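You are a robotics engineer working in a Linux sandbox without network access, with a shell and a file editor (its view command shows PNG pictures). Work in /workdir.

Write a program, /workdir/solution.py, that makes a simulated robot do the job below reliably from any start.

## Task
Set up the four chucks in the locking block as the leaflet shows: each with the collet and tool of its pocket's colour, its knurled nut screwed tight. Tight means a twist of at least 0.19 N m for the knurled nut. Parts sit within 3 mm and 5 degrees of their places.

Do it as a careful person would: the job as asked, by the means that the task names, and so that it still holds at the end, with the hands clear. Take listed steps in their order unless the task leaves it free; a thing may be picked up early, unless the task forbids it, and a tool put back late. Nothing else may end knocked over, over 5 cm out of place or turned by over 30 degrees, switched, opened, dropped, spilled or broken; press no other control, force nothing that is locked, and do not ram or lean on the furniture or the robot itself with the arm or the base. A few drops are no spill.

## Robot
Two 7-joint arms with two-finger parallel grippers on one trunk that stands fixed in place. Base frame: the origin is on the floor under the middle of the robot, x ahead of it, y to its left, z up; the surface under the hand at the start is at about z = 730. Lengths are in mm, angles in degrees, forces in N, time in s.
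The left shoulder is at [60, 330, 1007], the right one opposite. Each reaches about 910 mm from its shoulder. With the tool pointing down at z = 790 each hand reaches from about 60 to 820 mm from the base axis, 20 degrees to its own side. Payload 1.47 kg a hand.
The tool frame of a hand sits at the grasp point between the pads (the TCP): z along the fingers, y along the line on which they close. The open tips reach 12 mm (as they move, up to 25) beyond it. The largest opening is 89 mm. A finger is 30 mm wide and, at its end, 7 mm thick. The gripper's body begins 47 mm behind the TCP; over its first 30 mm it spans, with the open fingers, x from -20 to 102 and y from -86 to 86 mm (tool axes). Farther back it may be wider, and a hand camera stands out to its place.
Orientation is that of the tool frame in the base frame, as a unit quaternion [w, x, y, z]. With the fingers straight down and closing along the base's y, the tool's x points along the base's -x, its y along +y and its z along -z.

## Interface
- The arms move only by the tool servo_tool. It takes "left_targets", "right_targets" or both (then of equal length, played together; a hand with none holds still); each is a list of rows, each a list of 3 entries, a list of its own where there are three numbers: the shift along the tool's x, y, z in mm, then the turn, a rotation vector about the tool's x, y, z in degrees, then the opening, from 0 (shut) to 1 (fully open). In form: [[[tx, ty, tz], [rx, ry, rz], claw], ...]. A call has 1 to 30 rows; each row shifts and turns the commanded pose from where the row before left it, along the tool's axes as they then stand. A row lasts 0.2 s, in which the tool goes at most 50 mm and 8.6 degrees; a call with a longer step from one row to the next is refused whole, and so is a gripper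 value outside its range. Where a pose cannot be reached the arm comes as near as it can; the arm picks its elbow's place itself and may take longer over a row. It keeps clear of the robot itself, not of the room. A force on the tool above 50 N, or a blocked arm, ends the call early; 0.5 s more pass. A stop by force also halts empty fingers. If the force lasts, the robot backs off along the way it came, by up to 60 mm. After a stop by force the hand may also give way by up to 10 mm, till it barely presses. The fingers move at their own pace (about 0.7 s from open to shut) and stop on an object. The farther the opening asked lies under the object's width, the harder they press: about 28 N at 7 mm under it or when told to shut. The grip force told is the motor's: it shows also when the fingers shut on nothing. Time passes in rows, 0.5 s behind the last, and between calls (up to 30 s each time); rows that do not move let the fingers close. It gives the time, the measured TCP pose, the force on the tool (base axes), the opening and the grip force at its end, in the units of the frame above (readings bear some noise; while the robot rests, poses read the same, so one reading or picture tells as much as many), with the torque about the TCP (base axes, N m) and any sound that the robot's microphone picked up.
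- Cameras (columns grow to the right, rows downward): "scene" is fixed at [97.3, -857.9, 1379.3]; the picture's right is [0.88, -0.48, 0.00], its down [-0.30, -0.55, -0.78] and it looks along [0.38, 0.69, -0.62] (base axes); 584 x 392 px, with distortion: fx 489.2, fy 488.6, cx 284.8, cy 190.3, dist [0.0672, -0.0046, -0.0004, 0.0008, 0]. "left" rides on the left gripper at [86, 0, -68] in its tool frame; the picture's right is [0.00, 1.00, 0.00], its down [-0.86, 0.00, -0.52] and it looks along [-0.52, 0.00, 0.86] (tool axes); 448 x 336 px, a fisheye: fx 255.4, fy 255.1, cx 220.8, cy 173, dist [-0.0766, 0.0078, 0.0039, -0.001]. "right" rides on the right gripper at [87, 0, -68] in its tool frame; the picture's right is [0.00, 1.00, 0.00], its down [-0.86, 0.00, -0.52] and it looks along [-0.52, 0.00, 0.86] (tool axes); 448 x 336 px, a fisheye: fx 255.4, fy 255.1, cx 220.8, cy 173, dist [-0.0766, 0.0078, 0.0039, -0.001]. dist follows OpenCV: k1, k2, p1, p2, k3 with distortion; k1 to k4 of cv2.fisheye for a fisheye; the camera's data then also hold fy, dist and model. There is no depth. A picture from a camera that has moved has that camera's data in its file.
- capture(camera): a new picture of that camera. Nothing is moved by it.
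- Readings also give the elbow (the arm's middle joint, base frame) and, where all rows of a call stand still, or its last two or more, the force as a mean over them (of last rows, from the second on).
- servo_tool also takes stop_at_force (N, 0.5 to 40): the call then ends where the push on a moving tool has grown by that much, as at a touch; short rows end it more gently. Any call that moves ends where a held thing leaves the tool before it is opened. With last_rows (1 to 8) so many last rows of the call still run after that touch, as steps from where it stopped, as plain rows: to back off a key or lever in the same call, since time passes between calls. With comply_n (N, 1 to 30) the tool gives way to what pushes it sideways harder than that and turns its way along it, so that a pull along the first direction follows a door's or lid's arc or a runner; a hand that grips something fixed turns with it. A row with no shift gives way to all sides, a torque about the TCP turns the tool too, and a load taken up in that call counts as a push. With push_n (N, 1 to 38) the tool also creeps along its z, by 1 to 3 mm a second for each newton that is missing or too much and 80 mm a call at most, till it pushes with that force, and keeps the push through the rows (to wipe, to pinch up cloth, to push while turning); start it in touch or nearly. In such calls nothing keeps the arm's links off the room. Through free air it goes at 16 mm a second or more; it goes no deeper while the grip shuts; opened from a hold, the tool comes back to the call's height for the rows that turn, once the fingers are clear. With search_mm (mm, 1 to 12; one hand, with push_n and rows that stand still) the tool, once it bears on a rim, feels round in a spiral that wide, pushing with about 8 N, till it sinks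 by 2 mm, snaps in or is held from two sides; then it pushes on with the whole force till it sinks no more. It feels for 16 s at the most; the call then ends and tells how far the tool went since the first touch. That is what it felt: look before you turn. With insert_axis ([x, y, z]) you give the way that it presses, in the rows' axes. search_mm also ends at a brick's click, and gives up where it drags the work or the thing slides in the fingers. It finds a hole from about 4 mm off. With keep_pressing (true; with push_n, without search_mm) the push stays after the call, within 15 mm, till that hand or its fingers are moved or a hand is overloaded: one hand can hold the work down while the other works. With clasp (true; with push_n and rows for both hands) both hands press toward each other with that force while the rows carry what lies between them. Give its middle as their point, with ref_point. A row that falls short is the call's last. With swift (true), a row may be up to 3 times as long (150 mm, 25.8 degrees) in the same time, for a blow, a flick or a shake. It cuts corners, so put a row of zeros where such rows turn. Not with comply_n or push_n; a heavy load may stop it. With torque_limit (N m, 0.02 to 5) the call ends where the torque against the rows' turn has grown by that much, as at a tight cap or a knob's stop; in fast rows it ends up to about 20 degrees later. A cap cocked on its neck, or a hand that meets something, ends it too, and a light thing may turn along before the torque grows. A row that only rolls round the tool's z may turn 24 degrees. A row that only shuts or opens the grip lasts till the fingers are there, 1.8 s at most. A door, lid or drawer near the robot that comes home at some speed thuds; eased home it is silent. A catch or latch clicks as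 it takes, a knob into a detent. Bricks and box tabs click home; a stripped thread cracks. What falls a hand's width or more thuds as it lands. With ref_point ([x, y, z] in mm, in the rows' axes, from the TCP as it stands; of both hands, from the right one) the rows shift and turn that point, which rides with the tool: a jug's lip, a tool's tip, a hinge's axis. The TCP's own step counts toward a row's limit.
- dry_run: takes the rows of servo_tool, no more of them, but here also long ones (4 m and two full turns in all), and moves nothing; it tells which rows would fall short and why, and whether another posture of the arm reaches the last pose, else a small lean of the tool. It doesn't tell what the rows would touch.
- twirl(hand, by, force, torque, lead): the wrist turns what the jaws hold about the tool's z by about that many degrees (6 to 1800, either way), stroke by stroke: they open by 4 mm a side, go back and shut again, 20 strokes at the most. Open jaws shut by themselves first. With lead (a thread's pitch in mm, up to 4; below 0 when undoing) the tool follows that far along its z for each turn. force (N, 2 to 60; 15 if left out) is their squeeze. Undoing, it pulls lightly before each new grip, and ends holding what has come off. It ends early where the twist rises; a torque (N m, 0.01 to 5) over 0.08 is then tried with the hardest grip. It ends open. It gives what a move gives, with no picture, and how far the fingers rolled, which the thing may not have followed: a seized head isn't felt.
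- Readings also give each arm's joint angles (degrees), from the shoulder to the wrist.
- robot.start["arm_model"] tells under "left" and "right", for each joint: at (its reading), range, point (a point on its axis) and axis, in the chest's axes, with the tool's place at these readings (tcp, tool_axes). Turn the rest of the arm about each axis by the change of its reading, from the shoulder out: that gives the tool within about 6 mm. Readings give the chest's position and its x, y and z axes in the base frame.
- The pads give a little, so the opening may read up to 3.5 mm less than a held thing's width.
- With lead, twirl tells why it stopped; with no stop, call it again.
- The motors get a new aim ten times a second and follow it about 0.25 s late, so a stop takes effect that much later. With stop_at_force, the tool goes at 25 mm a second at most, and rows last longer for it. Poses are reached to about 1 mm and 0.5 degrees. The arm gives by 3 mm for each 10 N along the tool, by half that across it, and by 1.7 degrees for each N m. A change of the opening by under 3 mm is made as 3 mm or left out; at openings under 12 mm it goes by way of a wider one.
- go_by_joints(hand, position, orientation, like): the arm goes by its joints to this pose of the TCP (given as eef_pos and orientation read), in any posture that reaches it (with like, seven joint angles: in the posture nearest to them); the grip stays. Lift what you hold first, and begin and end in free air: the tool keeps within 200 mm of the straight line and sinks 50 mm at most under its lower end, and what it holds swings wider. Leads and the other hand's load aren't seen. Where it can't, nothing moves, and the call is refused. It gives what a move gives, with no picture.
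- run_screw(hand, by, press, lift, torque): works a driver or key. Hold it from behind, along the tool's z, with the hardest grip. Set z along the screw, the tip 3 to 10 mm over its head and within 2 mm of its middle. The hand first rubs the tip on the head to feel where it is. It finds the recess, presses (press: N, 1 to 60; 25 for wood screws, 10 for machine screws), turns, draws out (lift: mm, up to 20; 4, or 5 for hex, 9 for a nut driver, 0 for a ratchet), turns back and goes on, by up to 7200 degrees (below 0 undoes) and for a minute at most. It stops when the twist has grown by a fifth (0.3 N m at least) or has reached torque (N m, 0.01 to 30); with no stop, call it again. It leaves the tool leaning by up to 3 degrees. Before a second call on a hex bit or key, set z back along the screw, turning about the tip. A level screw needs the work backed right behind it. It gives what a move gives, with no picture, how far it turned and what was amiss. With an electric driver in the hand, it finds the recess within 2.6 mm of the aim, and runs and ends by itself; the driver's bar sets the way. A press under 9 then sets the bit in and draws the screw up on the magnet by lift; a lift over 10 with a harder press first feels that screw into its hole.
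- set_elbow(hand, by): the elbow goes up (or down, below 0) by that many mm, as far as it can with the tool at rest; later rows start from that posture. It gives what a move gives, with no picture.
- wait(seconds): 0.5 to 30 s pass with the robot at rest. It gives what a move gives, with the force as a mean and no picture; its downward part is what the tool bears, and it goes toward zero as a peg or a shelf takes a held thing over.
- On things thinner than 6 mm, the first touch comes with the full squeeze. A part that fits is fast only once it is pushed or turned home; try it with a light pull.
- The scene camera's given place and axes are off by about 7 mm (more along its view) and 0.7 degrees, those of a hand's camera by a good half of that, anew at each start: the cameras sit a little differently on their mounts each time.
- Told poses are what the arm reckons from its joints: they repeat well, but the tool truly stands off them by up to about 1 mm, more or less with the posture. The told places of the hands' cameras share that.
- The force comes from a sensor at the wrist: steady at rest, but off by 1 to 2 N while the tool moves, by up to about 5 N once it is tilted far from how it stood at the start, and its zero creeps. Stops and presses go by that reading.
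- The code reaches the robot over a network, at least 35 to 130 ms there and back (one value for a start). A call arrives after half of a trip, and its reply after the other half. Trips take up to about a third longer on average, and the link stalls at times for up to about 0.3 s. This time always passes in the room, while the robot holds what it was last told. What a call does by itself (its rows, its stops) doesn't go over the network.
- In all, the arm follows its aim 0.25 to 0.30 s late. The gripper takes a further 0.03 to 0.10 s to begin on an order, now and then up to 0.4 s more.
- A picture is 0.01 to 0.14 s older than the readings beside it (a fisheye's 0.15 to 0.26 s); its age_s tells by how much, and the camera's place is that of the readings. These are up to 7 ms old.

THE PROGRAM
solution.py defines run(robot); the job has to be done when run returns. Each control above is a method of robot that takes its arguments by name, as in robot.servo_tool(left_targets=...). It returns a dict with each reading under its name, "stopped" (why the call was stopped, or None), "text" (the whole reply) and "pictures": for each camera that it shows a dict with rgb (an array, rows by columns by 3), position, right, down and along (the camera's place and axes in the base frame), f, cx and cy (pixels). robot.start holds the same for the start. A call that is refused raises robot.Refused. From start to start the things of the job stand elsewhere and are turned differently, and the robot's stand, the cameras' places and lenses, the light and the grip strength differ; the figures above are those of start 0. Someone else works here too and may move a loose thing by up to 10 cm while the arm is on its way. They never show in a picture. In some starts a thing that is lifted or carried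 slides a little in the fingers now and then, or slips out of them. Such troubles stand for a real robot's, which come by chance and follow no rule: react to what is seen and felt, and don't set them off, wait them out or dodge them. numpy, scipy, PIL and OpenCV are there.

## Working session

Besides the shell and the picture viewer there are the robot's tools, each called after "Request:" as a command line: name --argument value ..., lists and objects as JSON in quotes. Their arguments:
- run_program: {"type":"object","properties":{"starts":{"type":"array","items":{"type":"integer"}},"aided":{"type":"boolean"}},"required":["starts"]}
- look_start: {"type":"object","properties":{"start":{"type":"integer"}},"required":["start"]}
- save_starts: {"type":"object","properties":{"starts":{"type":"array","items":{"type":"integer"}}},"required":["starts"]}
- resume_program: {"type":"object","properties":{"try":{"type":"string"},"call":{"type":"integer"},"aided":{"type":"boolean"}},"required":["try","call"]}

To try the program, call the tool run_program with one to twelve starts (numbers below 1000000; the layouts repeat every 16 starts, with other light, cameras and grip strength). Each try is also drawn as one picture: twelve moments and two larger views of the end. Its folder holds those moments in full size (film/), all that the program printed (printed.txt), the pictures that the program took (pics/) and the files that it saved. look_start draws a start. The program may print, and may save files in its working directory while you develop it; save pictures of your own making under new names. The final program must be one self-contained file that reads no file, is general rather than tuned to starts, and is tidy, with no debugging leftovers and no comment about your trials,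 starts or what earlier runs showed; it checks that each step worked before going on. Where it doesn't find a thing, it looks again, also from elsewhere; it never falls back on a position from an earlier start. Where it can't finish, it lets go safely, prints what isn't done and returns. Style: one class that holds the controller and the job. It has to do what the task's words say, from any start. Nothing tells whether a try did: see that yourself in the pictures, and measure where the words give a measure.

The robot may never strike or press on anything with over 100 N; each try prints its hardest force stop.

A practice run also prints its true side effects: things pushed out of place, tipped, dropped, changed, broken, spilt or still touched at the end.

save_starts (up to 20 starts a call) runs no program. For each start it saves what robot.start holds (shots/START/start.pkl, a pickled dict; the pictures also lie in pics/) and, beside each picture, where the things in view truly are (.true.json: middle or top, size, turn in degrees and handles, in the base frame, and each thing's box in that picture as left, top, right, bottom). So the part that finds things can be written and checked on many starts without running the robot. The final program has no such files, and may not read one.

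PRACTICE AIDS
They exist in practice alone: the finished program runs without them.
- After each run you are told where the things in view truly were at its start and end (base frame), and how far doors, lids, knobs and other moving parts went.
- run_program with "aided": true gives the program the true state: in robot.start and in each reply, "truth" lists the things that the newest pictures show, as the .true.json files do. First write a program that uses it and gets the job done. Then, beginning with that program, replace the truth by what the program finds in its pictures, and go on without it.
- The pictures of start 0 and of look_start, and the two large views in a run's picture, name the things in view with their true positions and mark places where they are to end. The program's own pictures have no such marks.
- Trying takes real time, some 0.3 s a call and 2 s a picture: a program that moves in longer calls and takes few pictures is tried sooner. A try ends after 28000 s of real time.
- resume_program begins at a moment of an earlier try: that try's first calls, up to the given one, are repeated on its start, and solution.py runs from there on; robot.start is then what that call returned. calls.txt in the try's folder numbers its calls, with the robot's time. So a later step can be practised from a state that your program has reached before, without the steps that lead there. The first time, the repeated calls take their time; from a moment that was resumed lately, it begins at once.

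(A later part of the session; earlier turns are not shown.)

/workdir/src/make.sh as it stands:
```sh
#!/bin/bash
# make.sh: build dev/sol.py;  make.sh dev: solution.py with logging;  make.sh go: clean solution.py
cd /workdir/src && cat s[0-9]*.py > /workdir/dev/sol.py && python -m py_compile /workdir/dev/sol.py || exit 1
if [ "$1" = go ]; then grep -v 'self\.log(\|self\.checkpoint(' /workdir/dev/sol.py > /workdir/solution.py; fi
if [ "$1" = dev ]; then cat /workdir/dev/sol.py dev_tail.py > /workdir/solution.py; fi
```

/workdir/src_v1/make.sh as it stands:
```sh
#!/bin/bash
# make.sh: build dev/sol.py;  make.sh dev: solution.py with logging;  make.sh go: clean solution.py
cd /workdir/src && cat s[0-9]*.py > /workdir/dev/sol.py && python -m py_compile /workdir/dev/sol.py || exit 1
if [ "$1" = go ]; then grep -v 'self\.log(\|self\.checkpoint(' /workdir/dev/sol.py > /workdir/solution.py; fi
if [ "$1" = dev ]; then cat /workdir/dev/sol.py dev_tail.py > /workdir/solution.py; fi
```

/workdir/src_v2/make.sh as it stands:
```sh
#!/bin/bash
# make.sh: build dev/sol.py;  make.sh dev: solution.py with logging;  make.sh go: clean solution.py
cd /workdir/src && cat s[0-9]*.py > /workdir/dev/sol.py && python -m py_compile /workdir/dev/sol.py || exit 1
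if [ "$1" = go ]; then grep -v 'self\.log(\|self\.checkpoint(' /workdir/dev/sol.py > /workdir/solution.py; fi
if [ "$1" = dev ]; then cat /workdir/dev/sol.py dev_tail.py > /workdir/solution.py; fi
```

```bash
cd /workdir; sed -n 122,240p src/s6_job.py
```

```text
        if direct and (direct.cost < 45 or part.model[0] == 'tool'):
            return direct
        spares = self.standing_seats(part)
        while move := self.plan(part, spares):
            kept, part.pose = part.pose, move.seat.pose
            onward = self.plan(part, finals, 15)
            part.pose = kept
            if onward:
                return direct if direct and direct.cost < move.cost + 15 else move
            spares = [seat for seat in spares if seat is not move.seat]
        if direct is None and not is_standing(part):
            direct = self.plan(part, self.lying_seats(part), 150) or self.plan(part, self.inverted_seats(part), 180)
        return direct or self.plan_clearing(part)

    def plan_clearing(self, part):
        """A move that takes a loose neighbour out of the way of a part, or None."""
        for other in sorted(self.others(part), key=lambda other: np.linalg.norm(patch_of(other) - patch_of(part))):
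            if not other.seated and np.linalg.norm(patch_of(other) - patch_of(part)) < 90:
                spares = [seat for seat in self.standing_seats(other)
                          if np.linalg.norm(seat.pose[:3, 3] - patch_of(part)) > 100]
                if move := self.plan(other, spares):
                    return move
        return None

    def plan_nudge(self, part):
        """The best stroke that moves a part which can't be taken as it lies, or None."""
        ground, best = terrain(self.leaflet, self.others(part)), Record(cost=np.inf)
        found = list(strokes(ground, part))
        for hand in SIDES if found else ():
            cost, firsts, lasts = map(np.array, zip(*[(stroke.cost, stroke.grasp, stroke.last) for stroke in found]))
            cost += (self.reach_costs(hand, ground, firsts) + self.reach_costs(hand, ground, lasts)) / 4
            cost += self.misgivings(hand, firsts) / 6 + 3 * (hand in self.parked)
            if cost.min() < best.cost:
                best = Record(**{**vars(found[cost.argmin()]), 'cost': cost.min(), 'hand': hand})
        return best if np.isfinite(best.cost) else None

    # ------------------------------------------------------------------------------------------ taking

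    def nudge(self, part):
        """Roll or drag a part a little way under the shut fingertips."""
        stroke = self.plan_nudge(part)
        if stroke is None:
            raise RuntimeError('no hand can get at the %s' % name_of(part))
        hand, first, ahead = stroke.hand, stroke.grasp, stroke.ahead
        self.failures.append(stroke)
        above = max(25 - hand_room(self.ground(), first[None], (0,))[0], 30)
        self.travel(hand, raised(first, above + 40))
        self.set_fingers(hand, 0.0)
        self.line_up(hand, raised(first, above), 0.8)
        self.lower(hand, first, 5.0, 3.0)
        # The fingers back up as far as a wall behind lets them, and stop before the part rolls out from under them.
        self.lower(hand, pose(-6 * ahead) @ first, 3.0, 0.8)
        start = self.tool(hand)
        overlap = stroke.overlap + (first - start)[:3, 3] @ ahead
        length = min(1.6 * max(overlap - 0.7, 1.6), stroke.way) if stroke.rolls else stroke.way
        shifts = np.linspace(-16, length + 4, 30).clip(0, length)
        self.follow(hand, [pose(shift * ahead) @ start for shift in shifts], push_n=6.0)
        self.log('nudge', part, hand, stroke.cost, first[:3, 3], first[:3, 0], first[:3, 2], ahead, stroke.overlap, overlap, length, (self.tool(hand) - first)[:3, 3])
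        self.require_free(self.glide(hand, raised(self.tool(hand), above + 40), 10.0))

    def track(self, part, hand):
        """Put a part's pose right by a look from where the hand is, and give the change; raises if it isn't there."""
        view = self.read(self.snap(hand))
        stage(view, self.others(part))
        slack = np.array((1, 1, 0.1, 0, 0, 1) if is_standing(part) else (1, 1, 0.5, 1, 1, 1))
        near, far = polish(part, [view], slack, reaches=(2, 2)), polish(part, [view], 2 * slack, reaches=(6, 4, 3, 2))
        fit, share = far if far[1] > near[1] + 0.12 else near
        self.log('track', part, fit, share, *support(fit, [view]))
        if share < PRESENT_SHARE:
            raise RuntimeError('the %s is no longer where it was' % name_of(part))
        change, part.pose = fit.pose @ inverse(part.pose), fit.pose
        return change

    def take(self, move):
        """Pick a part up, and check that it is in the fingers."""
        hand, part, grasp = move.hand, move.part, move.grasp
        width, ground = move.grip.width, self.ground()
        above = max(18 - hand_room(ground, grasp[None], (width,))[0], 20)
        self.travel(hand, raised(grasp, max(above, top_of(part) + 40 - grasp[2, 3])))
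        self.set_fingers(hand, move.opening)
        grasp = self.track(part, hand) @ grasp
        self.line_up(hand, raised(grasp, self.tool(hand)[2, 3] - grasp[2, 3]), 0.8)
        touched = self.lower(hand, grasp, 4.0, 5.0)
        grasp = self.track(part, hand) @ grasp
        if touched and self.tool(hand)[2, 3] > grasp[2, 3] + 3:
            raise RuntimeError('the fingers met something over the %s' % name_of(part))
        if not touched:
            self.line_up(hand, grasp, 0.8)
            if width < 15 and not is_standing(part):
                self.lower(hand, raised(grasp, -3), 2.5, 0.5)
        self.set_fingers(hand, 0.0)
        self.log('shut', part)
        if not narrowest(width) < self.width(hand) < width + 3:
            self.set_fingers(hand, move.opening)
            raise RuntimeError('the fingers did not close on the %s' % name_of(part))
        self.load = Record(hand=hand, part=part, grip=move.grip, hold=squared(inverse(self.tool(hand)) @ part.pose))
        rise = 12 - room_over(self.ground().wide, part.pose[None], skin_of(part.model, 4.0))[0]
        # A part that is taken from the side may swing down as it rises.
        rise += move.grip.pivot[2] * (1 - abs(part.pose[2, 2]))
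        self.require_free(self.glide(hand, raised(self.tool(hand), max(rise, 25)), 10.0))
        self.check_load()

    def holds_load(self):
        return narrowest(self.load.grip.width) < self.width(self.load.hand)

    def check_load(self):
        """Put the pose of the held part right by a new view; gives that view and whether the part has slid far."""
        load = self.load
        view = self.read(self.snap(load.hand))
        if not self.holds_load():
            raise RuntimeError('the %s has left the fingers' % name_of(load.part))
        stage(view, self.others(load.part))
        load.part.pose = view.tool @ load.hold
        fit = with_slots(fit_in_hand(load.part, load.grip.pivot, view), [view], trust=0.8)
        self.log('hold', load.part, fit, polish(fit, [view], np.full(6, 0.01), reaches=(2,))[1])
        slid = part_gap(fit, load.part) > 4 or np.linalg.norm(turn_between(fit.pose, load.part.pose)) > 12
        load.part.pose, load.hold = fit.pose, inverse(view.tool) @ fit.pose
        return view, slid
```

```bash
cd /workdir; cat src/s3_plan.py; cat src/s5_move.py
```

```text
# ---------------------------------------------------------------------------------------------- room and reach

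def raised(frame, by):
    return pose(UP * by) @ frame


def terrain(leaflet, parts, allowance=0):
    """Height maps of all that is on the table, widened for the fingers, for the hand's body and for the arm."""
    width = LEAFLET.width / 2 + 10 if leaflet is not None else 450
    leaflet = pose((150, 0, TABLE_TOP)) @ turned('y', LEAFLET.lean) if leaflet is None else leaflet
    clouds = [carried(leaflet, grid([-10, 0], np.arange(-width, width, 3), np.arange(0, LEAFLET.length, 3)))]
    cloud = np.vstack(clouds + [carried(part.pose, skin_of(part.model)) for part in parts])
    height = fixture_map() + np.float32(allowance)
    np.maximum.at(height, map_cells(cloud), cloud[:, 2])
    fine, wide, far = [cv2.dilate(height, cv2.getStructuringElement(shape, (size, size)))
                       for shape, size in ((cv2.MORPH_CROSS, 3), (cv2.MORPH_ELLIPSE, 11), (cv2.MORPH_RECT, 49))]
    return Record(fine=fine, wide=wide, far=far)


def room_over(height, frames, points):
    """For each of many poses, how far the points that it carries stay over a height map."""
    placed = carried(frames.astype(np.float32), points.astype(np.float32))
    return (placed[..., 2] - height[map_cells(placed)]).min(-1)


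@lru_cache(None)
def finger_points(width):
    return np.vstack([box_skin(low, high, 5 if high[2] > finger_tip(width) - 10 else 8)
                      for low, high in finger_boxes(width)])


@lru_cache(None)
def body_points():
    return np.vstack([box_skin(low, high, 14 if high[2] > -100 else 24) for low, high in BODY_BOXES])


def hand_room(ground, frames, widths):
    """How far the hand could sink from each of many poses, at any of some openings."""
    fingers = np.vstack([finger_points(round(width)) for width in widths])
    return np.minimum(room_over(ground.fine, frames, fingers), room_over(ground.wide, frames, body_points()))


def letting_go(ground, width, seat, places, slack=0.0):
    """For many tool poses at a seat: what it costs to let go there, and how far short of them the hand must stay."""
    drop = np.maximum(1 - hand_room(ground, places, (width, width + 9)), 0)
    return np.where(drop <= seat.drop + slack, 1.5 * drop + seat.cost, np.inf), drop


def spare_seat(frame, drop=0.0, cost=0.0):
    return Record(pose=frame, pocket=None, final=False, keyed=False, drop=drop, cost=cost + abs(frame[1, 3]) / 100)


def turns_about_z(first=0.0):
    return np.array([turned('z', first + 15 * k) for k in range(24)])


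def turn_angles(frames, frame):
    """By how much each of many poses is turned against one."""
    return np.degrees(np.arccos(np.clip((np.sum(frames[:, :3, :3] * frame[:3, :3], (1, 2)) - 1) / 2, -1, 1)))


@lru_cache(None)
def grips(model):
    """The ways to hold a part, the best first, each with the hand's slant to the part's axis and its pose there."""
    skin, found = skin_of(model, 3.0), []
    for handle, slant in product(HANDLES[model[0]], range(-165, 181, 15)):
        width = width_of(model, *handle.zone)
        tip, boxes = finger_tip(width), [np.sort(box, 0) for box in finger_boxes(width + 1.5) + BODY_BOXES]
        # A long part that points at the camera shows little of how it lies in the fingers.
        base = handle.cost + abs(slant) / 3 + 12 * (slant % 180 in (30, 45, 60) and length_of(model) > 50)
        for aim, across, deep in product(handle.aims, (0, -6, 6, -11, 11), handle.depths):
            frame = pose(UP * aim) @ turned('y', 180 + slant) @ pose((-across, 0, deep - tip))
            x, _, z = carried(inverse(frame), np.outer(np.arange(*handle.zone) + 0.5, UP)).T
            held = np.mean((np.abs(x) < 14) & (z < tip - 1.5) & (z > tip - 38))
            points = carried(inverse(frame), skin)
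            struck = (((points > low - (2, 0, 2)) & (points < high + (2, 0, 2))).all(1).any() for low, high in boxes)
            if held >= 0.2 and not any(struck):
                cost = base + 15 * (1 - held) + abs(across) * (0.3 if slant == 0 else 0.1) + deep / 50
                found.append(Record(cost=cost + 0.5 * handle.aims.index(aim), slant=slant, frame=frame, width=width,
                                    pivot=handle.pivot * UP, droop=handle.droop))
    return sorted(found, key=lambda grip: grip.cost)


def arm_chain(model, joints):
    """For many postures: a point on each joint's axis, the axes, and the tool's pose, in the chest's frame."""
    turn, shift = np.tile(np.eye(3), (len(joints), 1, 1)), np.zeros((len(joints), 3))
    points, axes = [], []
    for axis, point, angles in zip(unit(model['axis']), np.array(model['point']), np.radians(joints - model['at']).T):
        points.append(turn @ point + shift)
        axes.append(turn @ axis)
        turn = turn @ Rotation.from_rotvec(angles[:, None] * axis).as_matrix()
        shift = points[-1] - turn @ point
    tools = np.tile(np.eye(4), (len(joints), 1, 1))
    tools[:, :3, :3], tools[:, :3, 3] = turn @ np.transpose(model['tool_axes']), turn @ np.array(model['tcp']) + shift
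    return np.stack(points, 1), np.stack(axes, 1), tools


def arm_postures(model, side, goals, joints=None, rounds=30):
    """Postures with the elbow up for many tool poses in the chest's frame, and whether each gets there."""
    tidy = joints is None
    if tidy:
        outward = goals[:, :3, 3] - 240 * goals[:, :3, 2] - model['point'][0]
        bearing, camera = [np.degrees(np.arctan2(v[:, 1], v[:, 0]))
                           for v in (outward, goals[:, :3, 0] * -goals[:, 2:3, 2] + goals[:, :3, 2] * goals[:, 2:3, 0])]
        joints = np.tile([0.0, 10, 0, 100, 0, 60, 0], (len(goals), 1))
        joints[:, 0], joints[:, 6] = -side * bearing, (side * ((camera - bearing + 180) % 360 - 180)).clip(-150, 150)
    low, high = np.transpose(model['range'])
    low, high = np.minimum(low + (8, 8, 8, 30, 8, 8, 12), joints), np.maximum(high - (8, 8, 8, 5, 8, 8, 12), joints)
    for left in range(rounds, 0, -1):
        points, axes, tools = arm_chain(model, joints)
        twist = Rotation.from_matrix(goals[:, :3, :3] @ tools[:, :3, :3].transpose(0, 2, 1)).as_rotvec()
        error = np.hstack([(goals - tools)[:, :3, 3] / 300, twist])[..., None]
        rates = np.concatenate([np.cross(axes, tools[:, None, :3, 3] - points) / 300, axes], 2)
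        wish = np.radians(joints * (0, 0, -0.5, 0, 0, 0, 0))[..., None] * (tidy and left > 8)
        jacobian = rates.transpose(0, 2, 1)
        step = (rates @ np.linalg.solve(jacobian @ rates + 1e-3 * np.eye(6), error - jacobian @ wish) + wish)[..., 0]
        step *= np.minimum(1, 0.4 / np.abs(step).max(1, keepdims=True).clip(1e-9))
        joints = (joints + np.degrees(step)).clip(low, high)
    return joints, np.linalg.norm(error[..., 0], axis=1) < 0.003


def strain(joints):
    """A cost for postures that leave the arm little freedom or take it across the trunk."""
    swing, _, twist, elbow, wrist, _, roll = joints.T
    return (np.maximum(np.abs(roll) - 100, 0) / 8 + np.abs(roll) / 90 + np.abs(wrist) / 30 + np.abs(twist) / 10
            + np.maximum(55 - elbow, 0) / 4 + np.maximum(elbow - 150, 0) / 4 + np.maximum(elbow - 165, 0) * 4
            + np.maximum(swing - 55, 0) / 2 + np.maximum(swing - 68, 0) * 4)


def ways_out(ground, part):
    """Level courses along and across a part: how far it can go on each, and how open a place it then has."""
    level = (cv2.morphologyEx(ground.fine, cv2.MORPH_GRADIENT, None) < 3) & table_map()
    openness = sum(np.minimum(ndimage.distance_transform_edt(free) * MAP_CELL, enough)
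                   for free, enough in ((level, 45), (ground.fine < 70, 90)))
    core = carried(part.pose, skin_of(part.model) * (0.6, 0.6, 1))
    for heading in range(0, 360, 90):
        course = turned('z', heading + np.degrees(np.arctan2(part.pose[1, 2], part.pose[0, 2])))
        moves = core + np.arange(0, 31, 5)[:, None, None] * course[:3, 0]
        gaps = height_over_fixtures(moves)
        steps = np.sum(np.minimum.accumulate(gaps) > gaps[0] - 3) - 1
        if steps > 1:
            yield course, 5 * steps, openness[map_cells(moves[steps])].mean()


def strokes(ground, part):
    """Ways to roll or drag a part into the open under the shut fingertips."""
    axis, length = part.pose[:3, 2], length_of(part.model)
    crests = np.array([carried(part.pose, z * UP) + width_of(part.model, z - 4, z + 4) / 2 * (UP - axis * axis[2])
                       for z in np.linspace(6, length - 6, 7)])
    crests = crests[crests[:, 2] > crests[:, 2].max() - 6]
    for course, way, openness in ways_out(ground, part):
        ahead, rolls = course[:3, 0], abs(axis[2]) < 0.9 and abs(axis @ course[:3, 0]) < 0.1
        for crest, turn, lean in product(crests, range(0, 360, 90), (0, 6)):
            # The overlap is how far the rear edge of the fingertips lies behind the part's crest.
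            rear, side = (7, 15) if turn % 180 else (15, 7)
            overlaps, offsets = grid(np.arange(2 * rear - 8, -4 * rolls, -1.5), (0, side - 3, 3 - side)).T
            tips = turned('y', lean) @ pose((rear, 0, 0), turn * UP) @ turned('y', 180) @ pose(-finger_tip(0) * UP)
            frames = np.tile(course @ tips, (3, len(overlaps), 1, 1))
            frames[..., :3, 3] += crest - np.outer(overlaps, ahead) + np.outer(offsets, course[:3, 1])
            frames[..., :3, 3] += np.outer((0, 0.5, 1), ahead)[:, None] * way
            free = np.flatnonzero((hand_room(ground, frames.reshape(-1, 4, 4), (0,)).reshape(3, -1) > 0.5).all(0))
            for k in free[:1]:
                aside = abs(axis @ (crest - crests.mean(0))) + abs(offsets[k])
                yield Record(cost=lean / 3 + aside / 8 - overlaps[k] / 2 - openness, grasp=raised(frames[0, k], 2.5),
                             last=frames[2, k], ahead=ahead, way=way, rolls=rolls, overlap=overlaps[k])


def narrowest(width):
    """The least opening that the fingers may tell while they hold something of a width."""
    return 0.93 * width - 3.5


def squared(hold):
    """A part's pose in the tool frame once the pads have brought its axis into the plane between them."""
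    grip = carried(hold, UP * np.dot(hold[:3, 2], 15 * UP - hold[:3, 3]))
    frame = pose_along((0, 0, 0), hold[:3, 2] * (1, 0, 1), hold[:3, 0])
    frame[:3, 3] = grip * (1, 0, 1) - frame[:3, 2] * np.dot(grip - hold[:3, 3], hold[:3, 2])
    return frame


def name_of(part):
    kind, colour = part.model
    return kind if colour is None else COLOURS[colour] + ' ' + kind

    # ------------------------------------------------------------------------------------------ motions

    def call(self, control, **arguments):
        """Use one of the robot's controls and keep its readings."""
        reply = getattr(self.robot, control)(**arguments)
        self.state.update(reply)
        return reply

    def servo(self, hand, rows, **options):
        """Play rows of shifts and turns; tells why they ended early, if they did."""
        rows = [[list(map(float, shift)), list(map(float, turn)), self.opening[hand] / FULL_OPENING]
                for shift, turn in rows]
        for first in range(0, len(rows), 30):
            stopped = self.call('servo_tool', **{hand + '_targets': rows[first:first + 30]}, **options)['stopped']
            if stopped:
                return stopped
        return None

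    def follow(self, hand, frames, **options):
        """Move the tool through poses that lie a row's step apart at the most."""
        steps = zip([self.tool(hand), *frames], frames)
        return self.servo(hand, [(carried(inverse(a), b[:3, 3]), turn_between(a, b)) for a, b in steps], **options)

    def glide(self, hand, goal, step=30.0, **options):
        """Move the tool along a straight line."""
        start = self.tool(hand)
        shift, turn = carried(inverse(start), goal[:3, 3]), turn_between(start, goal)
        count = int(max(np.linalg.norm(shift) / step, np.linalg.norm(turn) / 6)) + 1
        return self.follow(hand, [start @ pose(shift * k / count, turn * k / count) for k in range(1, count + 1)],
                           **options)

    def line_up(self, hand, goal, within=0.5):
        """Move the tool to a pose nearby, till its origin or the lower end of its load is really there."""
        point = self.load.hold[:3, 3] if self.load else np.zeros(3)
        for _ in range(5):
            tool = self.tool(hand)
            miss = carried(goal, point) - carried(tool, point)
            if np.hypot(*miss[:2]) < within and abs(miss[2]) < 1 and np.linalg.norm(turn_between(tool, goal)) < 0.8:
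                return
            self.require_free(self.glide(hand, goal, 15.0))
        self.require_at(hand, goal, 3.0)

    def require_at(self, hand, goal, within):
        tool = self.tool(hand)
        if np.linalg.norm((tool - goal)[:3, 3]) > within or np.linalg.norm(turn_between(tool, goal)) > 4:
            raise RuntimeError('the %s arm falls short of its goal' % hand)

    def require_free(self, stopped):
        if stopped:
            self.jolted |= 'force' in stopped
            raise RuntimeError('a move ended early: ' + stopped)

    def lower(self, hand, goal, force=5.0, step=3.0):
        """Move gently to a pose; True if something was touched on the way."""
        return self.glide(hand, goal, step, stop_at_force=force) is not None

    def set_fingers(self, hand, opening):
        opening = min(opening, FULL_OPENING)
        if opening != self.opening[hand]:
            self.opening[hand] = opening
            self.servo(hand, [(np.zeros(3), np.zeros(3))])

    def postures(self, hand, goals, joints=None):
        """For many tool poses: the arm's posture, and whether it gets there."""
        return arm_postures(self.arms[hand], SIDES[hand], inverse(self.chest) @ self.site[hand] @ goals, joints)

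    def arm_room(self, hand, ground, joints):
        """For many postures: the tool's pose, and how far the forearm stays over all that is on the table."""
        points, _, tools = arm_chain(self.arms[hand], joints)
        chest = inverse(self.site[hand]) @ self.chest
        forearm = carried(chest, np.linspace(points[:, 3], points[:, 4], 6, axis=1))
        return chest @ tools, (forearm[..., 2] - ground.far[map_cells(forearm)]).min(1) - 60

    def ground(self, wary=False):
        """What the arms must keep over; if wary, any part that is missing is taken to stand anywhere."""
        allowance = max(map(length_of, self.missing()), default=0) if wary else 0
        return terrain(self.leaflet, self.others(self.load and self.load.part), allowance)

    def way_room(self, hand, ground, first, last):
        """How far the hand, its load and the forearm stay clear at each step of a move by the joints."""
        tools, room = self.arm_room(hand, ground, np.linspace(first, last, 41))
        points = [body_points(), finger_points(round(self.width(hand)))[::5]]
        if self.load:
            points.append(carried(self.load.hold, skin_of(self.load.part.model, 8.0)))
        return np.minimum(room, room_over(ground.wide, tools, np.vstack(points)))

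    def overhead(self, hand, frame, height, joints=None):
        """A pose that the arm reaches over a given one, at a height or more, and its posture."""
        shoulder = carried(inverse(self.site[hand]) @ self.chest, self.arms[hand]['point'][0])
        lift, inward = max(height - frame[2, 3], 0), unit((shoulder - frame[:3, 3]) * (1, 1, 0))
        goals = np.array([pose(lift * (UP + share * inward)) @ frame for share in (0, 0.15, 0.3, 0.5)])
        joints, reached = self.postures(hand, goals, joints if joints is None else np.tile(joints, (4, 1)))
        return (goals[reached.argmax()], joints[reached.argmax()]) if reached.any() else None

    def travel(self, hand, goal):
        """Take a hand to a pose, rising as far as is needed to clear all on the way."""
        for other in SIDES:
            if other != hand and other not in self.parked:
                self.park(other)
        self.parked.discard(hand)
        self.cross(hand, goal)

    def cross(self, hand, goal):
        """Move a hand up to the lowest height at which its way is clear, over to a pose, and down to it."""
        ground, start, now = self.ground(wary=True), self.tool(hand), self.joints(hand)
        final = self.overhead(hand, goal, -np.inf, self.postures(hand, goal[None])[0][0])
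        margin = np.minimum(np.linspace(3, 163, 41), np.linspace(163, 3, 41)).clip(max=20)
        for height in np.arange(min(start[2, 3], goal[2, 3]), 460, 20) if final else ():
            first = self.overhead(hand, start, height, now) if height > start[2, 3] else (start, now)
            last = self.overhead(hand, goal, height, final[1])
            if first and last and (self.way_room(hand, ground, first[1], last[1]) > margin).all():
                if first[0] is not start:
                    self.require_free(self.glide(hand, first[0]))
                self.sweep(hand, ground, *last)
                if height > goal[2, 3]:
                    self.require_free(self.glide(hand, goal))
                return
        self.log('noway', None, hand, start, goal, now, final)
        raise RuntimeError('there is no clear way for the %s hand' % hand)

    def sweep(self, hand, ground, goal, joints):
        """Bring an arm to a pose and posture by its joints, in legs so short that the robot makes no detour."""
        way = np.linspace(self.joints(hand), joints, 41)
        tools = self.arm_room(hand, ground, way)[0]
        places = tools[:, :3, 3]
        bulge = np.linalg.norm(places - np.linspace(places[0], places[-1], 41), axis=1).max()
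        if bulge > 110 or places[:, 2].min() < places[[0, -1], 2].min() - 30:
            self.sweep(hand, ground, tools[20], way[20])
            self.sweep(hand, ground, goal, joints)
            return
        try:
            self.swing(hand, goal, joints)
        except self.robot.Refused:
            self.log('refused', None, hand, way[0], joints)
            self.require_free(self.follow(hand, [*tools[1:-1], goal]))
        self.log('swept', None, hand, (self.tool(hand) - goal)[:3, 3], self.joints(hand) - joints, joints)
        self.require_at(hand, goal, 8.0)

    def swing(self, hand, goal, joints):
        goal = self.site[hand] @ goal
        x, y, z, w = Rotation.from_matrix(goal[:3, :3]).as_quat().tolist()
        self.require_free(self.call('go_by_joints', hand=hand, position=goal[:3, 3].tolist(),
                                    orientation=[w, x, y, z], like=joints.tolist())['stopped'])

    def park(self, hand):
        side = SIDES[hand]
        rest = self.chest @ pose((260, 600 * side, 20), 235 * side * UP) @ turned('y', 180)
        self.cross(hand, inverse(self.site[hand]) @ rest)
        self.parked.add(hand)

    # ------------------------------------------------------------------------------------------ looking

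    def snap(self, hand):
        """A new view from where a hand is, once it has come to rest."""
        self.call('wait', seconds=0.5)
        return make_view(hand, self.call('capture', camera=hand)['pictures'][hand], self.width(hand))

    def viewpoints(self, hand, point, choices):
        """Tool poses that have a point in the picture's middle, for choices of distance, turn and outward lean."""
        shoulder = carried(inverse(self.site[hand]) @ self.chest, self.arms[hand]['point'][0])
        bearing = np.degrees(np.arctan2(*(point - shoulder)[1::-1]))
        frames = []
        for distance, turn, lean in choices:
            frame = turned('z', bearing) @ turned('y', -lean) @ turned('z', 180 + SIDES[hand] * turn) @ turned('y', 180)
            frames.append(pose(point - carried(frame @ self.camera_seat[hand], distance * UP)) @ frame)
        return np.array(frames)

    def view_of(self, hand, point, distance, turn, lean):
        """A list with the view of a point taken that way, or an empty one if the arm can't get there."""
        goal = self.viewpoints(hand, np.array(point, float), [(distance, turn, lean)])
        if not self.postures(hand, goal)[1][0]:
            return []
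        self.travel(hand, goal[0])
        return [self.snap(hand)]

    def nearer_hand(self, point):
        return 'left' if carried(self.site['left'], point)[1] > 0 else 'right'

    def close_views(self, point, count, views=(), target=None):
        """Add near and open views of a point to those given, each from another side, till there are so many."""
        views, hand = list(views), self.nearer_hand(point)
        choices = grid((190, 240, 300), np.arange(-150, 151, 30), (0, 20, 40, 55))
        goals, ground = self.viewpoints(hand, point, choices), self.ground(wary=True)
        joints, reached = self.postures(hand, goals)
        room = np.minimum(room_over(ground.far, goals, np.vstack([body_points(), finger_points(89)])[::9]),
                          self.arm_room(hand, ground, joints)[1])
        eyes = (goals @ self.camera_seat[hand])[:, :3, 3]
        sight = np.linspace(point, eyes, 60, axis=1)[:, 3:]
        hidden = (sight[..., 2] < terrain(self.leaflet, self.others(target)).wide[map_cells(sight)]).sum(1)
        plain = choices[:, 0] / 12 + strain(joints) / 3 + 6 * hidden.clip(max=4)
        plain += np.maximum(angle_between(eyes - point, UP) - 32, 0) / 2 + np.where(reached & (room > 15), 0, np.inf)
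        while len(views) < count:
            cost = plain + np.abs(joints - self.joints(hand)).max(1) / 40
            for view in views:
                cost += np.maximum(45 - angle_between(eyes - point, view.eye[:3, 3] - point), 0) / 2
            if not np.isfinite(cost).any():
                raise RuntimeError('the %s hand has no place to look from' % hand)
            self.travel(hand, goals[cost.argmin()])
            self.set_fingers(hand, FULL_OPENING)
            views.append(self.read(self.snap(hand)))
        return views

    def table_views(self, hand, turn=0):
        """Views straight down on a hand's half of the table."""
        side, views = SIDES[hand], []
        self.set_fingers(hand, FULL_OPENING)
        for x, y in ((-120, 330), (70, 390), (70, 130), (-120, 110)):
            views += self.view_of(hand, (x, side * y, TABLE_TOP), 330, turn, 30 if turn == 0 else 15)
        return views

    def site_views(self, hand):
        """Views of a hand's half of the table and, from all sides, of the block."""
        views = self.table_views(hand)
        for turn, lean in ((0, 5), (80, 15), (150, 10), (-80, 15), (-150, 10)):
            views += self.view_of(hand, (0, 75 * SIDES[hand], BLOCK_TOP), 230, turn, lean)
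        return views

    def feel_height(self, hand):
        """Touch the block's top with the fingertips, and put the site at that height."""
        spot = np.array([0, 75.0 * SIDES[hand], BLOCK_TOP])
        goals = np.array([pose(spot, turn * UP) @ turned('y', 180) @ pose(-finger_tip(0) * UP) for turn in (0, 180)])
        joints, reached = self.postures(hand, goals)
        goal = goals[np.argmin(strain(joints) + 1000 * ~reached)]
        self.travel(hand, raised(goal, 120))
        self.set_fingers(hand, 0.0)
        if not self.lower(hand, raised(goal, 10), step=5.0) and self.lower(hand, raised(goal, -10), 3.0, 0.6):
            self.call('wait', seconds=0.5)
            self.site[hand] = self.site[hand] @ pose(UP * (self.tool(hand) - goal)[2, 3])
        self.glide(hand, raised(goal, 120))
        self.set_fingers(hand, FULL_OPENING)

    def survey(self):
        """Find the block, set the cameras right by it, and find the leaflet and the parts."""
        views = [self.start_view(hand) for hand in SIDES]
        for hand, x in product(SIDES, (-50, 100)):
            if self.find_block(views):
                break
            views += self.view_of(hand, (x, 120 * SIDES[hand], TABLE_TOP), 400, 0, 30)
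        else:
            if not self.find_block(views):
                raise RuntimeError('the locking block is not to be seen')
        for hand in SIDES:
            self.site[hand] = self.site['left']
            views += self.site_views(hand)
            own = [view for view in views if view.hand == hand]
            self.calibrate_afresh(hand, own)
            self.feel_height(hand)
            self.calibrate(hand, own, 0.01)
        self.find_leaflet([self.read(view) for view in views])
        self.detect([self.read(view) for view in views])
```

```bash
cd /workdir; src/make.sh dev; echo /workdir/runs/025_start103/ck_end.pkl > dev/resume.txt; ls runs/025_start103 | head -20; grep -n "" runs/025_start103/calls.txt | sed -n '700,710p' | cut -c1-200
```

```text
calls.txt
ck_end.pkl
film
film.png
pics
printed.txt
solution.py
700:700 981.6 s wait
701:701 981.7 s capture
702:702 983.1 s servo_tool
703:703 986.0 s go_by_joints
704:704 987.2 s servo_tool
705:705 988.3 s wait
706:706 988.4 s capture
707:707 992.7 s go_by_joints
708:708 994.2 s servo_tool
709:709 995.4 s servo_tool
710:710 996.2 s servo_tool
```

Request:
resume_program --try "025_start103" --call 706 --aided true

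```text
start 103: the program ran to its end; ended at 2521 s after 795 calls; force stops 1, the hardest at 50 N; side effects: none; picture: runs/027_start103/film.png
truly, at the start (base frame, mm): collet chuck middle [742.0, 327.0, 788.0], turned 10.0 degrees; red collet middle [428.0, 370.0, 741.0], turned 144.0 degrees; twist drill middle [679.0, -275.0, 788.0], turned -90.0 degrees; collet chuck middle [706.0, 426.0, 788.0], turned -142.0 degrees; yellow collet middle [531.0, 254.0, 759.0], turned 28.0 degrees; reamer middle [679.0, -325.0, 789.0], turned -90.0 degrees; collet chuck middle [589.0, 275.0, 791.0], turned -90.0 degrees; green collet middle [544.0, 440.0, 747.0], turned 115.0 degrees; edge finder middle [679.0, -225.0, 781.0], turned -90.0 degrees; collet chuck middle [747.0, 35.0, 788.0], turned -118.0 degrees; blue collet middle [556.0, -20.0, 759.0], turned 145.0 degrees; spot drill middle [679.0, -175.0, 783.0], turned -90.0 degrees; knurled nut middle [451.0, 32.0, 753.0], turned 55.0 degrees; knurled nut middle [492.0, -94.0, 753.0], turned 45.0 degrees; knurled nut middle [759.0, -310.0, 753.0], turned 161.0 degrees; knurled nut middle [579.0, -256.0, 753.0], turned -26.0 degrees
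truly, at the end (base frame, mm): collet chuck middle [639.0, 143.0, 794.0], turned 91.0 degrees; red collet middle [639.0, 143.0, 835.0], turned 9.0 degrees; twist drill middle [639.0, 143.0, 864.0], turned -132.0 degrees; collet chuck middle [640.0, 68.0, 794.0], turned -89.0 degrees; yellow collet middle [639.0, 67.0, 835.0], turned 8.0 degrees; reamer middle [639.0, 67.0, 865.0], turned -61.0 degrees; collet chuck middle [640.0, -82.0, 794.0], turned -88.0 degrees; green collet middle [640.0, -8.0, 835.0], turned 84.0 degrees; edge finder middle [640.0, -7.0, 857.0], turned -74.0 degrees; collet chuck middle [640.0, -7.0, 794.0], turned -88.0 degrees; blue collet middle [640.0, -82.0, 835.0], turned 41.0 degrees; spot drill middle [641.0, -82.0, 859.0], turned -89.0 degrees; knurled nut middle [640.0, -7.0, 841.0], turned 8.0 degrees; knurled nut middle [640.0, -82.0, 841.0], turned 47.0 degrees; knurled nut middle [640.0, 68.0, 841.0], turned -169.0 degrees; knurled nut middle [639.0, 143.0, 841.0], turned 16.0 degrees
Trouble: the red tool is no longer where it was
   #270 STOP servo_tool: stopped in row 2 (left hand): the force on the tool passed its limit at 50 N (the readings are from after the stop); the commanded pose is now the mea
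Trouble: a move ended early: stopped in row 2 (left hand): the force on the tool passed its limit at 50 N (the readings are from after the stop); the commanded pose is now the measured one
   #373 STOP servo_tool: stopped in row 6 (left hand): the held thing left the tool; the commanded pose is now the measured one
   #373 heard thud
Trouble: a move ended early: stopped in row 6 (left hand): the held thing left the tool; the commanded pose is now the measured one
Trouble: the red tool is no longer where it was
Trouble: the fingers met something over the red tool
   #749 STOP twirl: the twist at the wrist rose to the torque asked for
   #765 STOP twirl: the twist at the wrist rose to the torque asked for
   #777 STOP twirl: the twist at the wrist rose to the torque asked for
   #790 STOP twirl: the twist at the wrist rose to the torque asked for
All four chucks are set up and their nuts are tight.
real 1222 s
```

```bash
cd /workdir; grep -v 'swept' runs/027_start103/log.txt | cut -c1-260 | head -120
```

```text
== checkpoint chuck call 0 cpu 1
== checkpoint collet call 0 cpu 1
== checkpoint tool call 0 cpu 1
== checkpoint 0000 call 0 cpu 1
#16 t1008 found red tool: [47. 95.  8.] err [ 1.8 -0.8  2.3] tilt 82.6/87 0.57 446 524
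#22 t1027 nudge red tool: left -85.7 [ 61.6 121.4  41.5] [ 1.  0. -0.] [-0. -0. -1.] [1. 0. 0.] -0.5 5.7 7.9 [  3.2   0.2 -17.9]
== checkpoint 0023 call 23 cpu 5
#40 t1050 found red tool: [47. 93.  7.] err [ 1.1 -0.8  2.4] tilt 82.8/87 0.56 457 509
#46 t1068 nudge red tool: left -82.7 [ 62.5 120.   40.5] [ 1.   0.1 -0. ] [-0. -0. -1.] [1.  0.1 0. ] -2.0 4.3 5.8 [  0.1  -0.3 -12.6]
== checkpoint 0047 call 47 cpu 8
#62 t1085 found red tool: [47. 91.  7.] err [ 1.6 -1.   1.5] tilt 81.5/87 0.54 479 524
#70 t1108 nudge red tool: left -80.8 [62.3 90.8 36.3] [ 1.  0. -0.] [-0. -0. -1.] [1. 0. 0.] -0.5 5.1 7.0 [ 3.4 -0.1 -6.7]
== checkpoint 0071 call 71 cpu 11
#88 t1130 found red tool: [48. 90.  4.] err [ 1.1 -0.6  0.8] tilt 86.6/90 0.61 468 525
#96 t1150 nudge red tool: left -85.1 [63.6 77.9 32.9] [ 1.   0.1 -0. ] [-0. -0. -1.] [1.  0.1 0. ] 1.0 7.1 10.3 [ 5.9  0.5 -3. ]
== checkpoint 0097 call 97 cpu 14
#112 t1168 found red tool: [52. 90.  3.] err [ 0.9 -1.6 -0.4] tilt 85.8/90 0.60 477 522
#123 t1193 nudge red tool: left -93.2 [63.1 90.7 32.4] [ 1.   0.1 -0. ] [-0. -0. -1.] [1.  0.1 0. ] 4.0 10.2 15.3 [ 9.  -0.  -8.4]
== checkpoint 0124 call 124 cpu 17
#139 t1213 found red tool: [73. 32.  2.] err [-0.1 -2.5 -0.6] tilt 88.1/90 0.49 364 424
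#147 t1225 found red tool: [73. 32.  3.] err [-0.1 -2.2 -0.3] tilt 88.3/90 0.50 387 449
== checkpoint 0147 call 147 cpu 21
#159 t1240 found red tool: [74. 33.  2.] err [ 0.5 -2.1 -1.1] tilt 89.9/90 0.55 464 507
#165 t1259 nudge red tool: left -105.4 [66.2 72.  31.9] [ 1.   0.1 -0. ] [-0. -0. -1.] [1.  0.1 0. ] 19.0 24.8 30 [25.1  3.1 -2.3]
== checkpoint 0166 call 166 cpu 25
#179 t1277 found red tool: [90. 31.  2.] err [ 0.7 -5.  -0.9] tilt 104.2/90 0.53 254 395
#179 t1277 plan red tool: at [90.1 30.7  2.1] tilt 104 left cost 91 slant 105 open 26 -> [-89.  80.   3.] False
#184 t1289 track red tool: mv [0.4 0.1 0.1] rot [-0.  -0.   0.1] err [ 0.6 -5.5 -1. ] tilt 104.2/90 0.34 255 436
#189 t1294 track red tool: mv [0.2 0.4 0. ] rot [-0.   0.   0.1] err [ 0.2 -5.7 -1. ] tilt 104.2/90 0.23 216 410
Trouble: the red tool is no longer where it was
== checkpoint 0190 call 190 cpu 31
#204 t1314 found red tool: [90. 34.  2.] err [ 0.2 -1.5 -0.7] tilt 86.8/90 0.54 421 494
#211 t1335 nudge red tool: left -110.1 [90.2 29.5 30.5] [-0.1  1.  -0.1] [ 0.  -0.1 -1. ] [-0.1  1.   0. ] 22.0 26.1 30 [-2.2 21.4  0.1]
== checkpoint 0212 call 212 cpu 36
#225 t1354 found red tool: [93. 38.  2.] err [ 0.3 -2.  -0.6] tilt 88.9/90 0.53 421 501
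#232 t1376 nudge red tool: left -111.4 [93.2 33.2 30.6] [ 0.1 -1.   0.1] [ 0.  -0.1 -1. ] [-0.1  1.   0. ] 22.0 26.1 30 [-3.6 20.2  0.1]
== checkpoint 0233 call 233 cpu 41
#247 t1397 found red tool: [92. 40.  2.] err [ 0.1 -2.  -0.5] tilt 86.8/90 0.54 407 494
#254 t1419 nudge red tool: left -109.7 [93.  35.  30.6] [-0.1  1.  -0.1] [ 0.  -0.1 -1. ] [-0.1  1.   0. ] 22.0 26.3 30 [-3.  20.9 -0. ]
== checkpoint 0255 call 255 cpu 46
#268 t1438 found red tool: [90. 41.  2.] err [ 1.3 -1.8 -0.8] tilt 90.4/90 0.55 413 500
#268 t1438 plan red tool: at [89.6 40.9  2.2] tilt 90 left cost 85 slant 90 open 15 -> [  0.  112.5  76. ] True
   #270 STOP servo_tool: stopped in row 2 (left hand): the force on the tool passed its limit at 50 N (the readings are from after the stop); the commanded pose is now the mea
Trouble: a move ended early: stopped in row 2 (left hand): the force on the tool passed its limit at 50 N (the readings are from after the stop); the commanded pose is now the measured one
== checkpoint 0341 call 341 cpu 53
#357 t1555 found red tool: [89. 41.  2.] err [ 1.4 -1.8 -0.7] tilt 83.5/90 0.51 387 468
#357 t1555 plan red tool: at [89.5 40.6  2.3] tilt 84 left cost 99 slant -75 open 15 -> [  0.  112.5  76. ] True
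#362 t1565 track red tool: mv [-0.7 -0.7 -0.1] rot [ 0.2  0.2 -0.6] err [ 2.  -1.1 -0.7] tilt 83.7/90 0.34 227 513
#366 t1568 track red tool: mv [-0.5 -0.3 -0.1] rot [ 0.1  0.2 -0.5] err [ 2.2 -0.6 -0.7] tilt 83.9/90 0.45 206 396
#369 t1573 shut red tool: w 6.0 g 27
#372 t1576 hold red tool: mv [-1.1 -0.1 -0.9] rot [ 0.   0.7 -0.3] err [ 0.3 -1.  -0.3] tilt 84.7/90 0.65
   #373 STOP servo_tool: stopped in row 6 (left hand): the held thing left the tool; the commanded pose is now the measured one
   #373 heard thud
Trouble: a move ended early: stopped in row 6 (left hand): the held thing left the tool; the commanded pose is now the measured one
#386 t1596 found red tool: [71. 83.  3.] err [ 2.  -1.2 -0.2] tilt 83.7/90 0.52 411 519
== checkpoint 0386 call 386 cpu 59
#398 t1613 found red tool: [70. 83.  4.] err [ 0.8 -0.9  0.8] tilt 84.9/90 0.56 427 502
#406 t1634 nudge red tool: left -105.1 [67.5 82.7 33.6] [ 1.   0.2 -0. ] [-0. -0. -1.] [1.  0.2 0. ] 17.5 23.5 30 [25.2  5.5 -3.8]
== checkpoint 0407 call 407 cpu 63
#420 t1652 found red tool: [85. 87.  3.] err [ 0.2 -1.4  0.5] tilt 87.5/90 0.52 446 508
#426 t1674 nudge red tool: left -110.5 [ 85.6 101.8  33.9] [ 0.2 -1.  -0. ] [-0.  0. -1.] [ 0.2 -1.   0. ] 16.0 22.4 30 [  8.  -21.2  -9.9]
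== checkpoint 0427 call 427 cpu 68
#440 t1693 found red tool: [80. 84.  4.] err [ 0.8 -1.9  0.6] tilt 89.4/90 0.47 332 520
#440 t1693 plan red tool: at [79.9 83.5  3.6] tilt 89 left cost 130 slant 90 open 15 -> [-89.  80.   3.] False
#446 t1704 track red tool: mv [0.3 0.1 0. ] rot [-0.   0.1  0.6] err [ 0.8 -1.6  0.6] tilt 89.3/90 0.25 292 468
Trouble: the red tool is no longer where it was
== checkpoint 0446 call 446 cpu 72
#463 t1727 found red tool: [80. 84.  4.] err [ 1.3 -1.4  0.5] tilt 86.6/90 0.48 385 494
#472 t1751 nudge red tool: left -106.7 [ 65.  125.3  35.7] [ 1.   0.2 -0. ] [-0. -0. -1.] [1.  0.2 0. ] 20.5 26.6 30 [24.7  3.3 -6.1]
== checkpoint 0473 call 473 cpu 77
#490 t1775 found red tool: [88. 83.  4.] err [ 0.8 -1.4  0.6] tilt 83.8/90 0.48 351 490
#490 t1775 plan red tool: at [87.9 83.   3.6] tilt 84 left cost 61 slant 75 open 15 -> [  0.  112.5  76. ] True
#496 t1785 track red tool: mv [ 0.1 -0.5 -0.4] rot [-0.2 -4.3 -0.7] err [ 0.3 -1.2  0.8] tilt 88.0/90 0.49 313 340
#500 t1789 track red tool: mv [-0.  -0.2  0. ] rot [ 0.  -0.1  0.1] err [ 0.1 -1.3  0.8] tilt 88.1/90 0.44 178 194
Trouble: the fingers met something over the red tool
== checkpoint 0501 call 501 cpu 81
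#514 t1808 found red tool: [87. 82.  2.] err [-0.3 -2.1 -0.8] tilt 85.6/90 0.46 405 513
#520 t1832 nudge red tool: left -112.2 [ 86.3 102.4  33. ] [ 0. -1. -0.] [-0.  0. -1.] [ 0. -1.  0.] 22.0 27.9 30 [  1.2 -22.9  -3.4]
== checkpoint 0521 call 521 cpu 87
#534 t1851 found red tool: [90. 80.  3.] err [ 0.4 -2.2  0.3] tilt 85.7/90 0.48 404 514
#534 t1851 plan red tool: at [89.5 80.3  3.3] tilt 86 left cost 85 slant 75 open 15 -> [  0.  112.5  76. ] True
#540 t1860 track red tool: mv [-0.3 -0.5  0. ] rot [ 0.1 -0.1  0.4] err [-0.1 -2.4  0.3] tilt 85.7/90 0.32 270 318
#543 t1864 track red tool: mv [-0.1 -0.1 -0. ] rot [-0.1 -0.1 -0.5] err [-0.2 -2.6  0.4] tilt 85.9/90 0.38 204 228
#550 t1871 shut red tool: w 6.0 g 26
#553 t1874 hold red tool: mv [ 0. -0.  0.] rot [-0.  -0.  -0.1] err [ 0.4 -2.3  0.8] tilt 85.8/90 0.38
#559 t1883 hold red tool: mv [ 0.  -0.1  0. ] rot [-0.  -0.  -0.4] err [ 1.8 -1.1 -1.1] tilt 0.6/4 0.43
#559 t1883 shift red tool: [0. 0. 0.]
#563 t1892 down red tool: (0, 0, 0) -2.1
#567 t1896 check red tool: mv [-1.4  0.1  0.3] rot [0.2 0.4 0.6] err [ 0.8 -1.9 -1.5] tilt 0.7/0 0.63 32 36
== checkpoint 0567 call 567 cpu 92
#578 t1909 seen red tool: [ -0. 113. 122.] err [ 0.9 -1.7  0. ] tilt 0.0/0 0.71 65 157
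== checkpoint nut call 578 cpu 93
== checkpoint 0578 call 578 cpu 93
#585 t1917 seen nut: [-188.    2.   12.] err [ 0.7 -1.2  0.5] tilt 0.0/0 0.77 834 1330
#585 t1917 plan nut: at [-188.1    1.9   11.5] tilt 0 left cost 2 slant 0 open 61 -> [  0.  -37.5  93. ] True
#589 t1922 track nut: mv [-0.1 -0.1 -0. ] rot [0. 0. 0.] err [ 0.6 -1.1  0.5] tilt 0.0/0 0.58 958 1386
#592 t1926 track nut: mv [0.1 0.1 0. ] rot [-0. -0.  0.] err [ 0.6 -1.2  0.5] tilt 0.0/0 0.60 1064 1216
#593 t1928 shut nut: w 41.6 g 28
#596 t1930 hold nut: mv [-0.7 -0.1 -0.7] rot [-0.   0.9 -0. ] err [ 1.2 -1.7  0.5] tilt 1.0/0 0.62
#601 t1937 hold nut: mv [-0.  0. -0.] rot [-0.  0.  0.] err [ 0.4 -1.8  0.4] tilt 0.1/1 0.51
#601 t1937 shift nut: [ 0.6 -0.1  0. ]
#608 t1948 down nut: (0, 0, 0) 3.5
#610 t1949 hold nut: mv [0.  0.1 0. ] rot [ 0.1 -0.  -0. ] err [ 0.4 -1.1  0.5] tilt 0.1/7 0.30
#618 t1958 down nut: (-1.5, 0, 0) 2.4
#622 t1962 check nut: mv [-0.2  0.  -1.1] rot [ 0.2  0.3 -0. ] err [ 1.2 -0.9  1.3] tilt 0.4/0 0.57 679 1129
== checkpoint 0622 call 622 cpu 97
#631 t1975 seen nut: [-147. -124.   11.] err [0.6 0.6 0.3] tilt 0.0/0 0.75 933 1253
#631 t1975 plan nut: at [-147.1 -124.2   11.3] tilt 0 right cost 2 slant 0 open 61 -> [   0.  -112.5   93. ] True
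#635 t1980 track nut: mv [-0.4  0.1 -0. ] rot [0. 0. 0.] err [0.3 0.4 0.3] tilt 0.0/0 0.69 1207 1394
#638 t1985 track nut: mv [ 0.1  0.  -0. ] rot [-0. -0.  0.] err [0.4 0.4 0.3] tilt 0.0/0 0.62 1417 1456
#640 t1988 shut nut: w 40.8 g 28
#643 t1990 hold nut: mv [ 0.   0.4 -1. ] rot [ 0.1  0.5 -0. ] err [1.2 1.  1. ] tilt 0.8/0 0.61
#648 t1997 hold nut: mv [ 0.  0. -0.] rot [-0. -0. -0.] err [1.2 1.2 0.8] tilt 0.1/1 0.59
#648 t1997 shift nut: [ 1.2 -0.5  0. ]
#652 t2005 down nut: (0, 0, 0) 5.1
#654 t2006 hold nut: mv [0. 0. 0.] rot [-0. -0.  0.] err [1.1 1.3 1.2] tilt 0.1/1 0.64
#659 t2012 down nut: (-1.5, 0, 0) 1.1
#663 t2016 check nut: mv [-0.2 -0.4 -2.2] rot [-0.1  0.3  0. ] err [1.4 1.2 2.4] tilt 0.3/0 0.59 569 1082
== checkpoint 0663 call 663 cpu 101
#671 t2025 seen nut: [ -60. -286.   11.] err [0.5 0.5 0.4] tilt 0.0/0 0.81 950 1330
```

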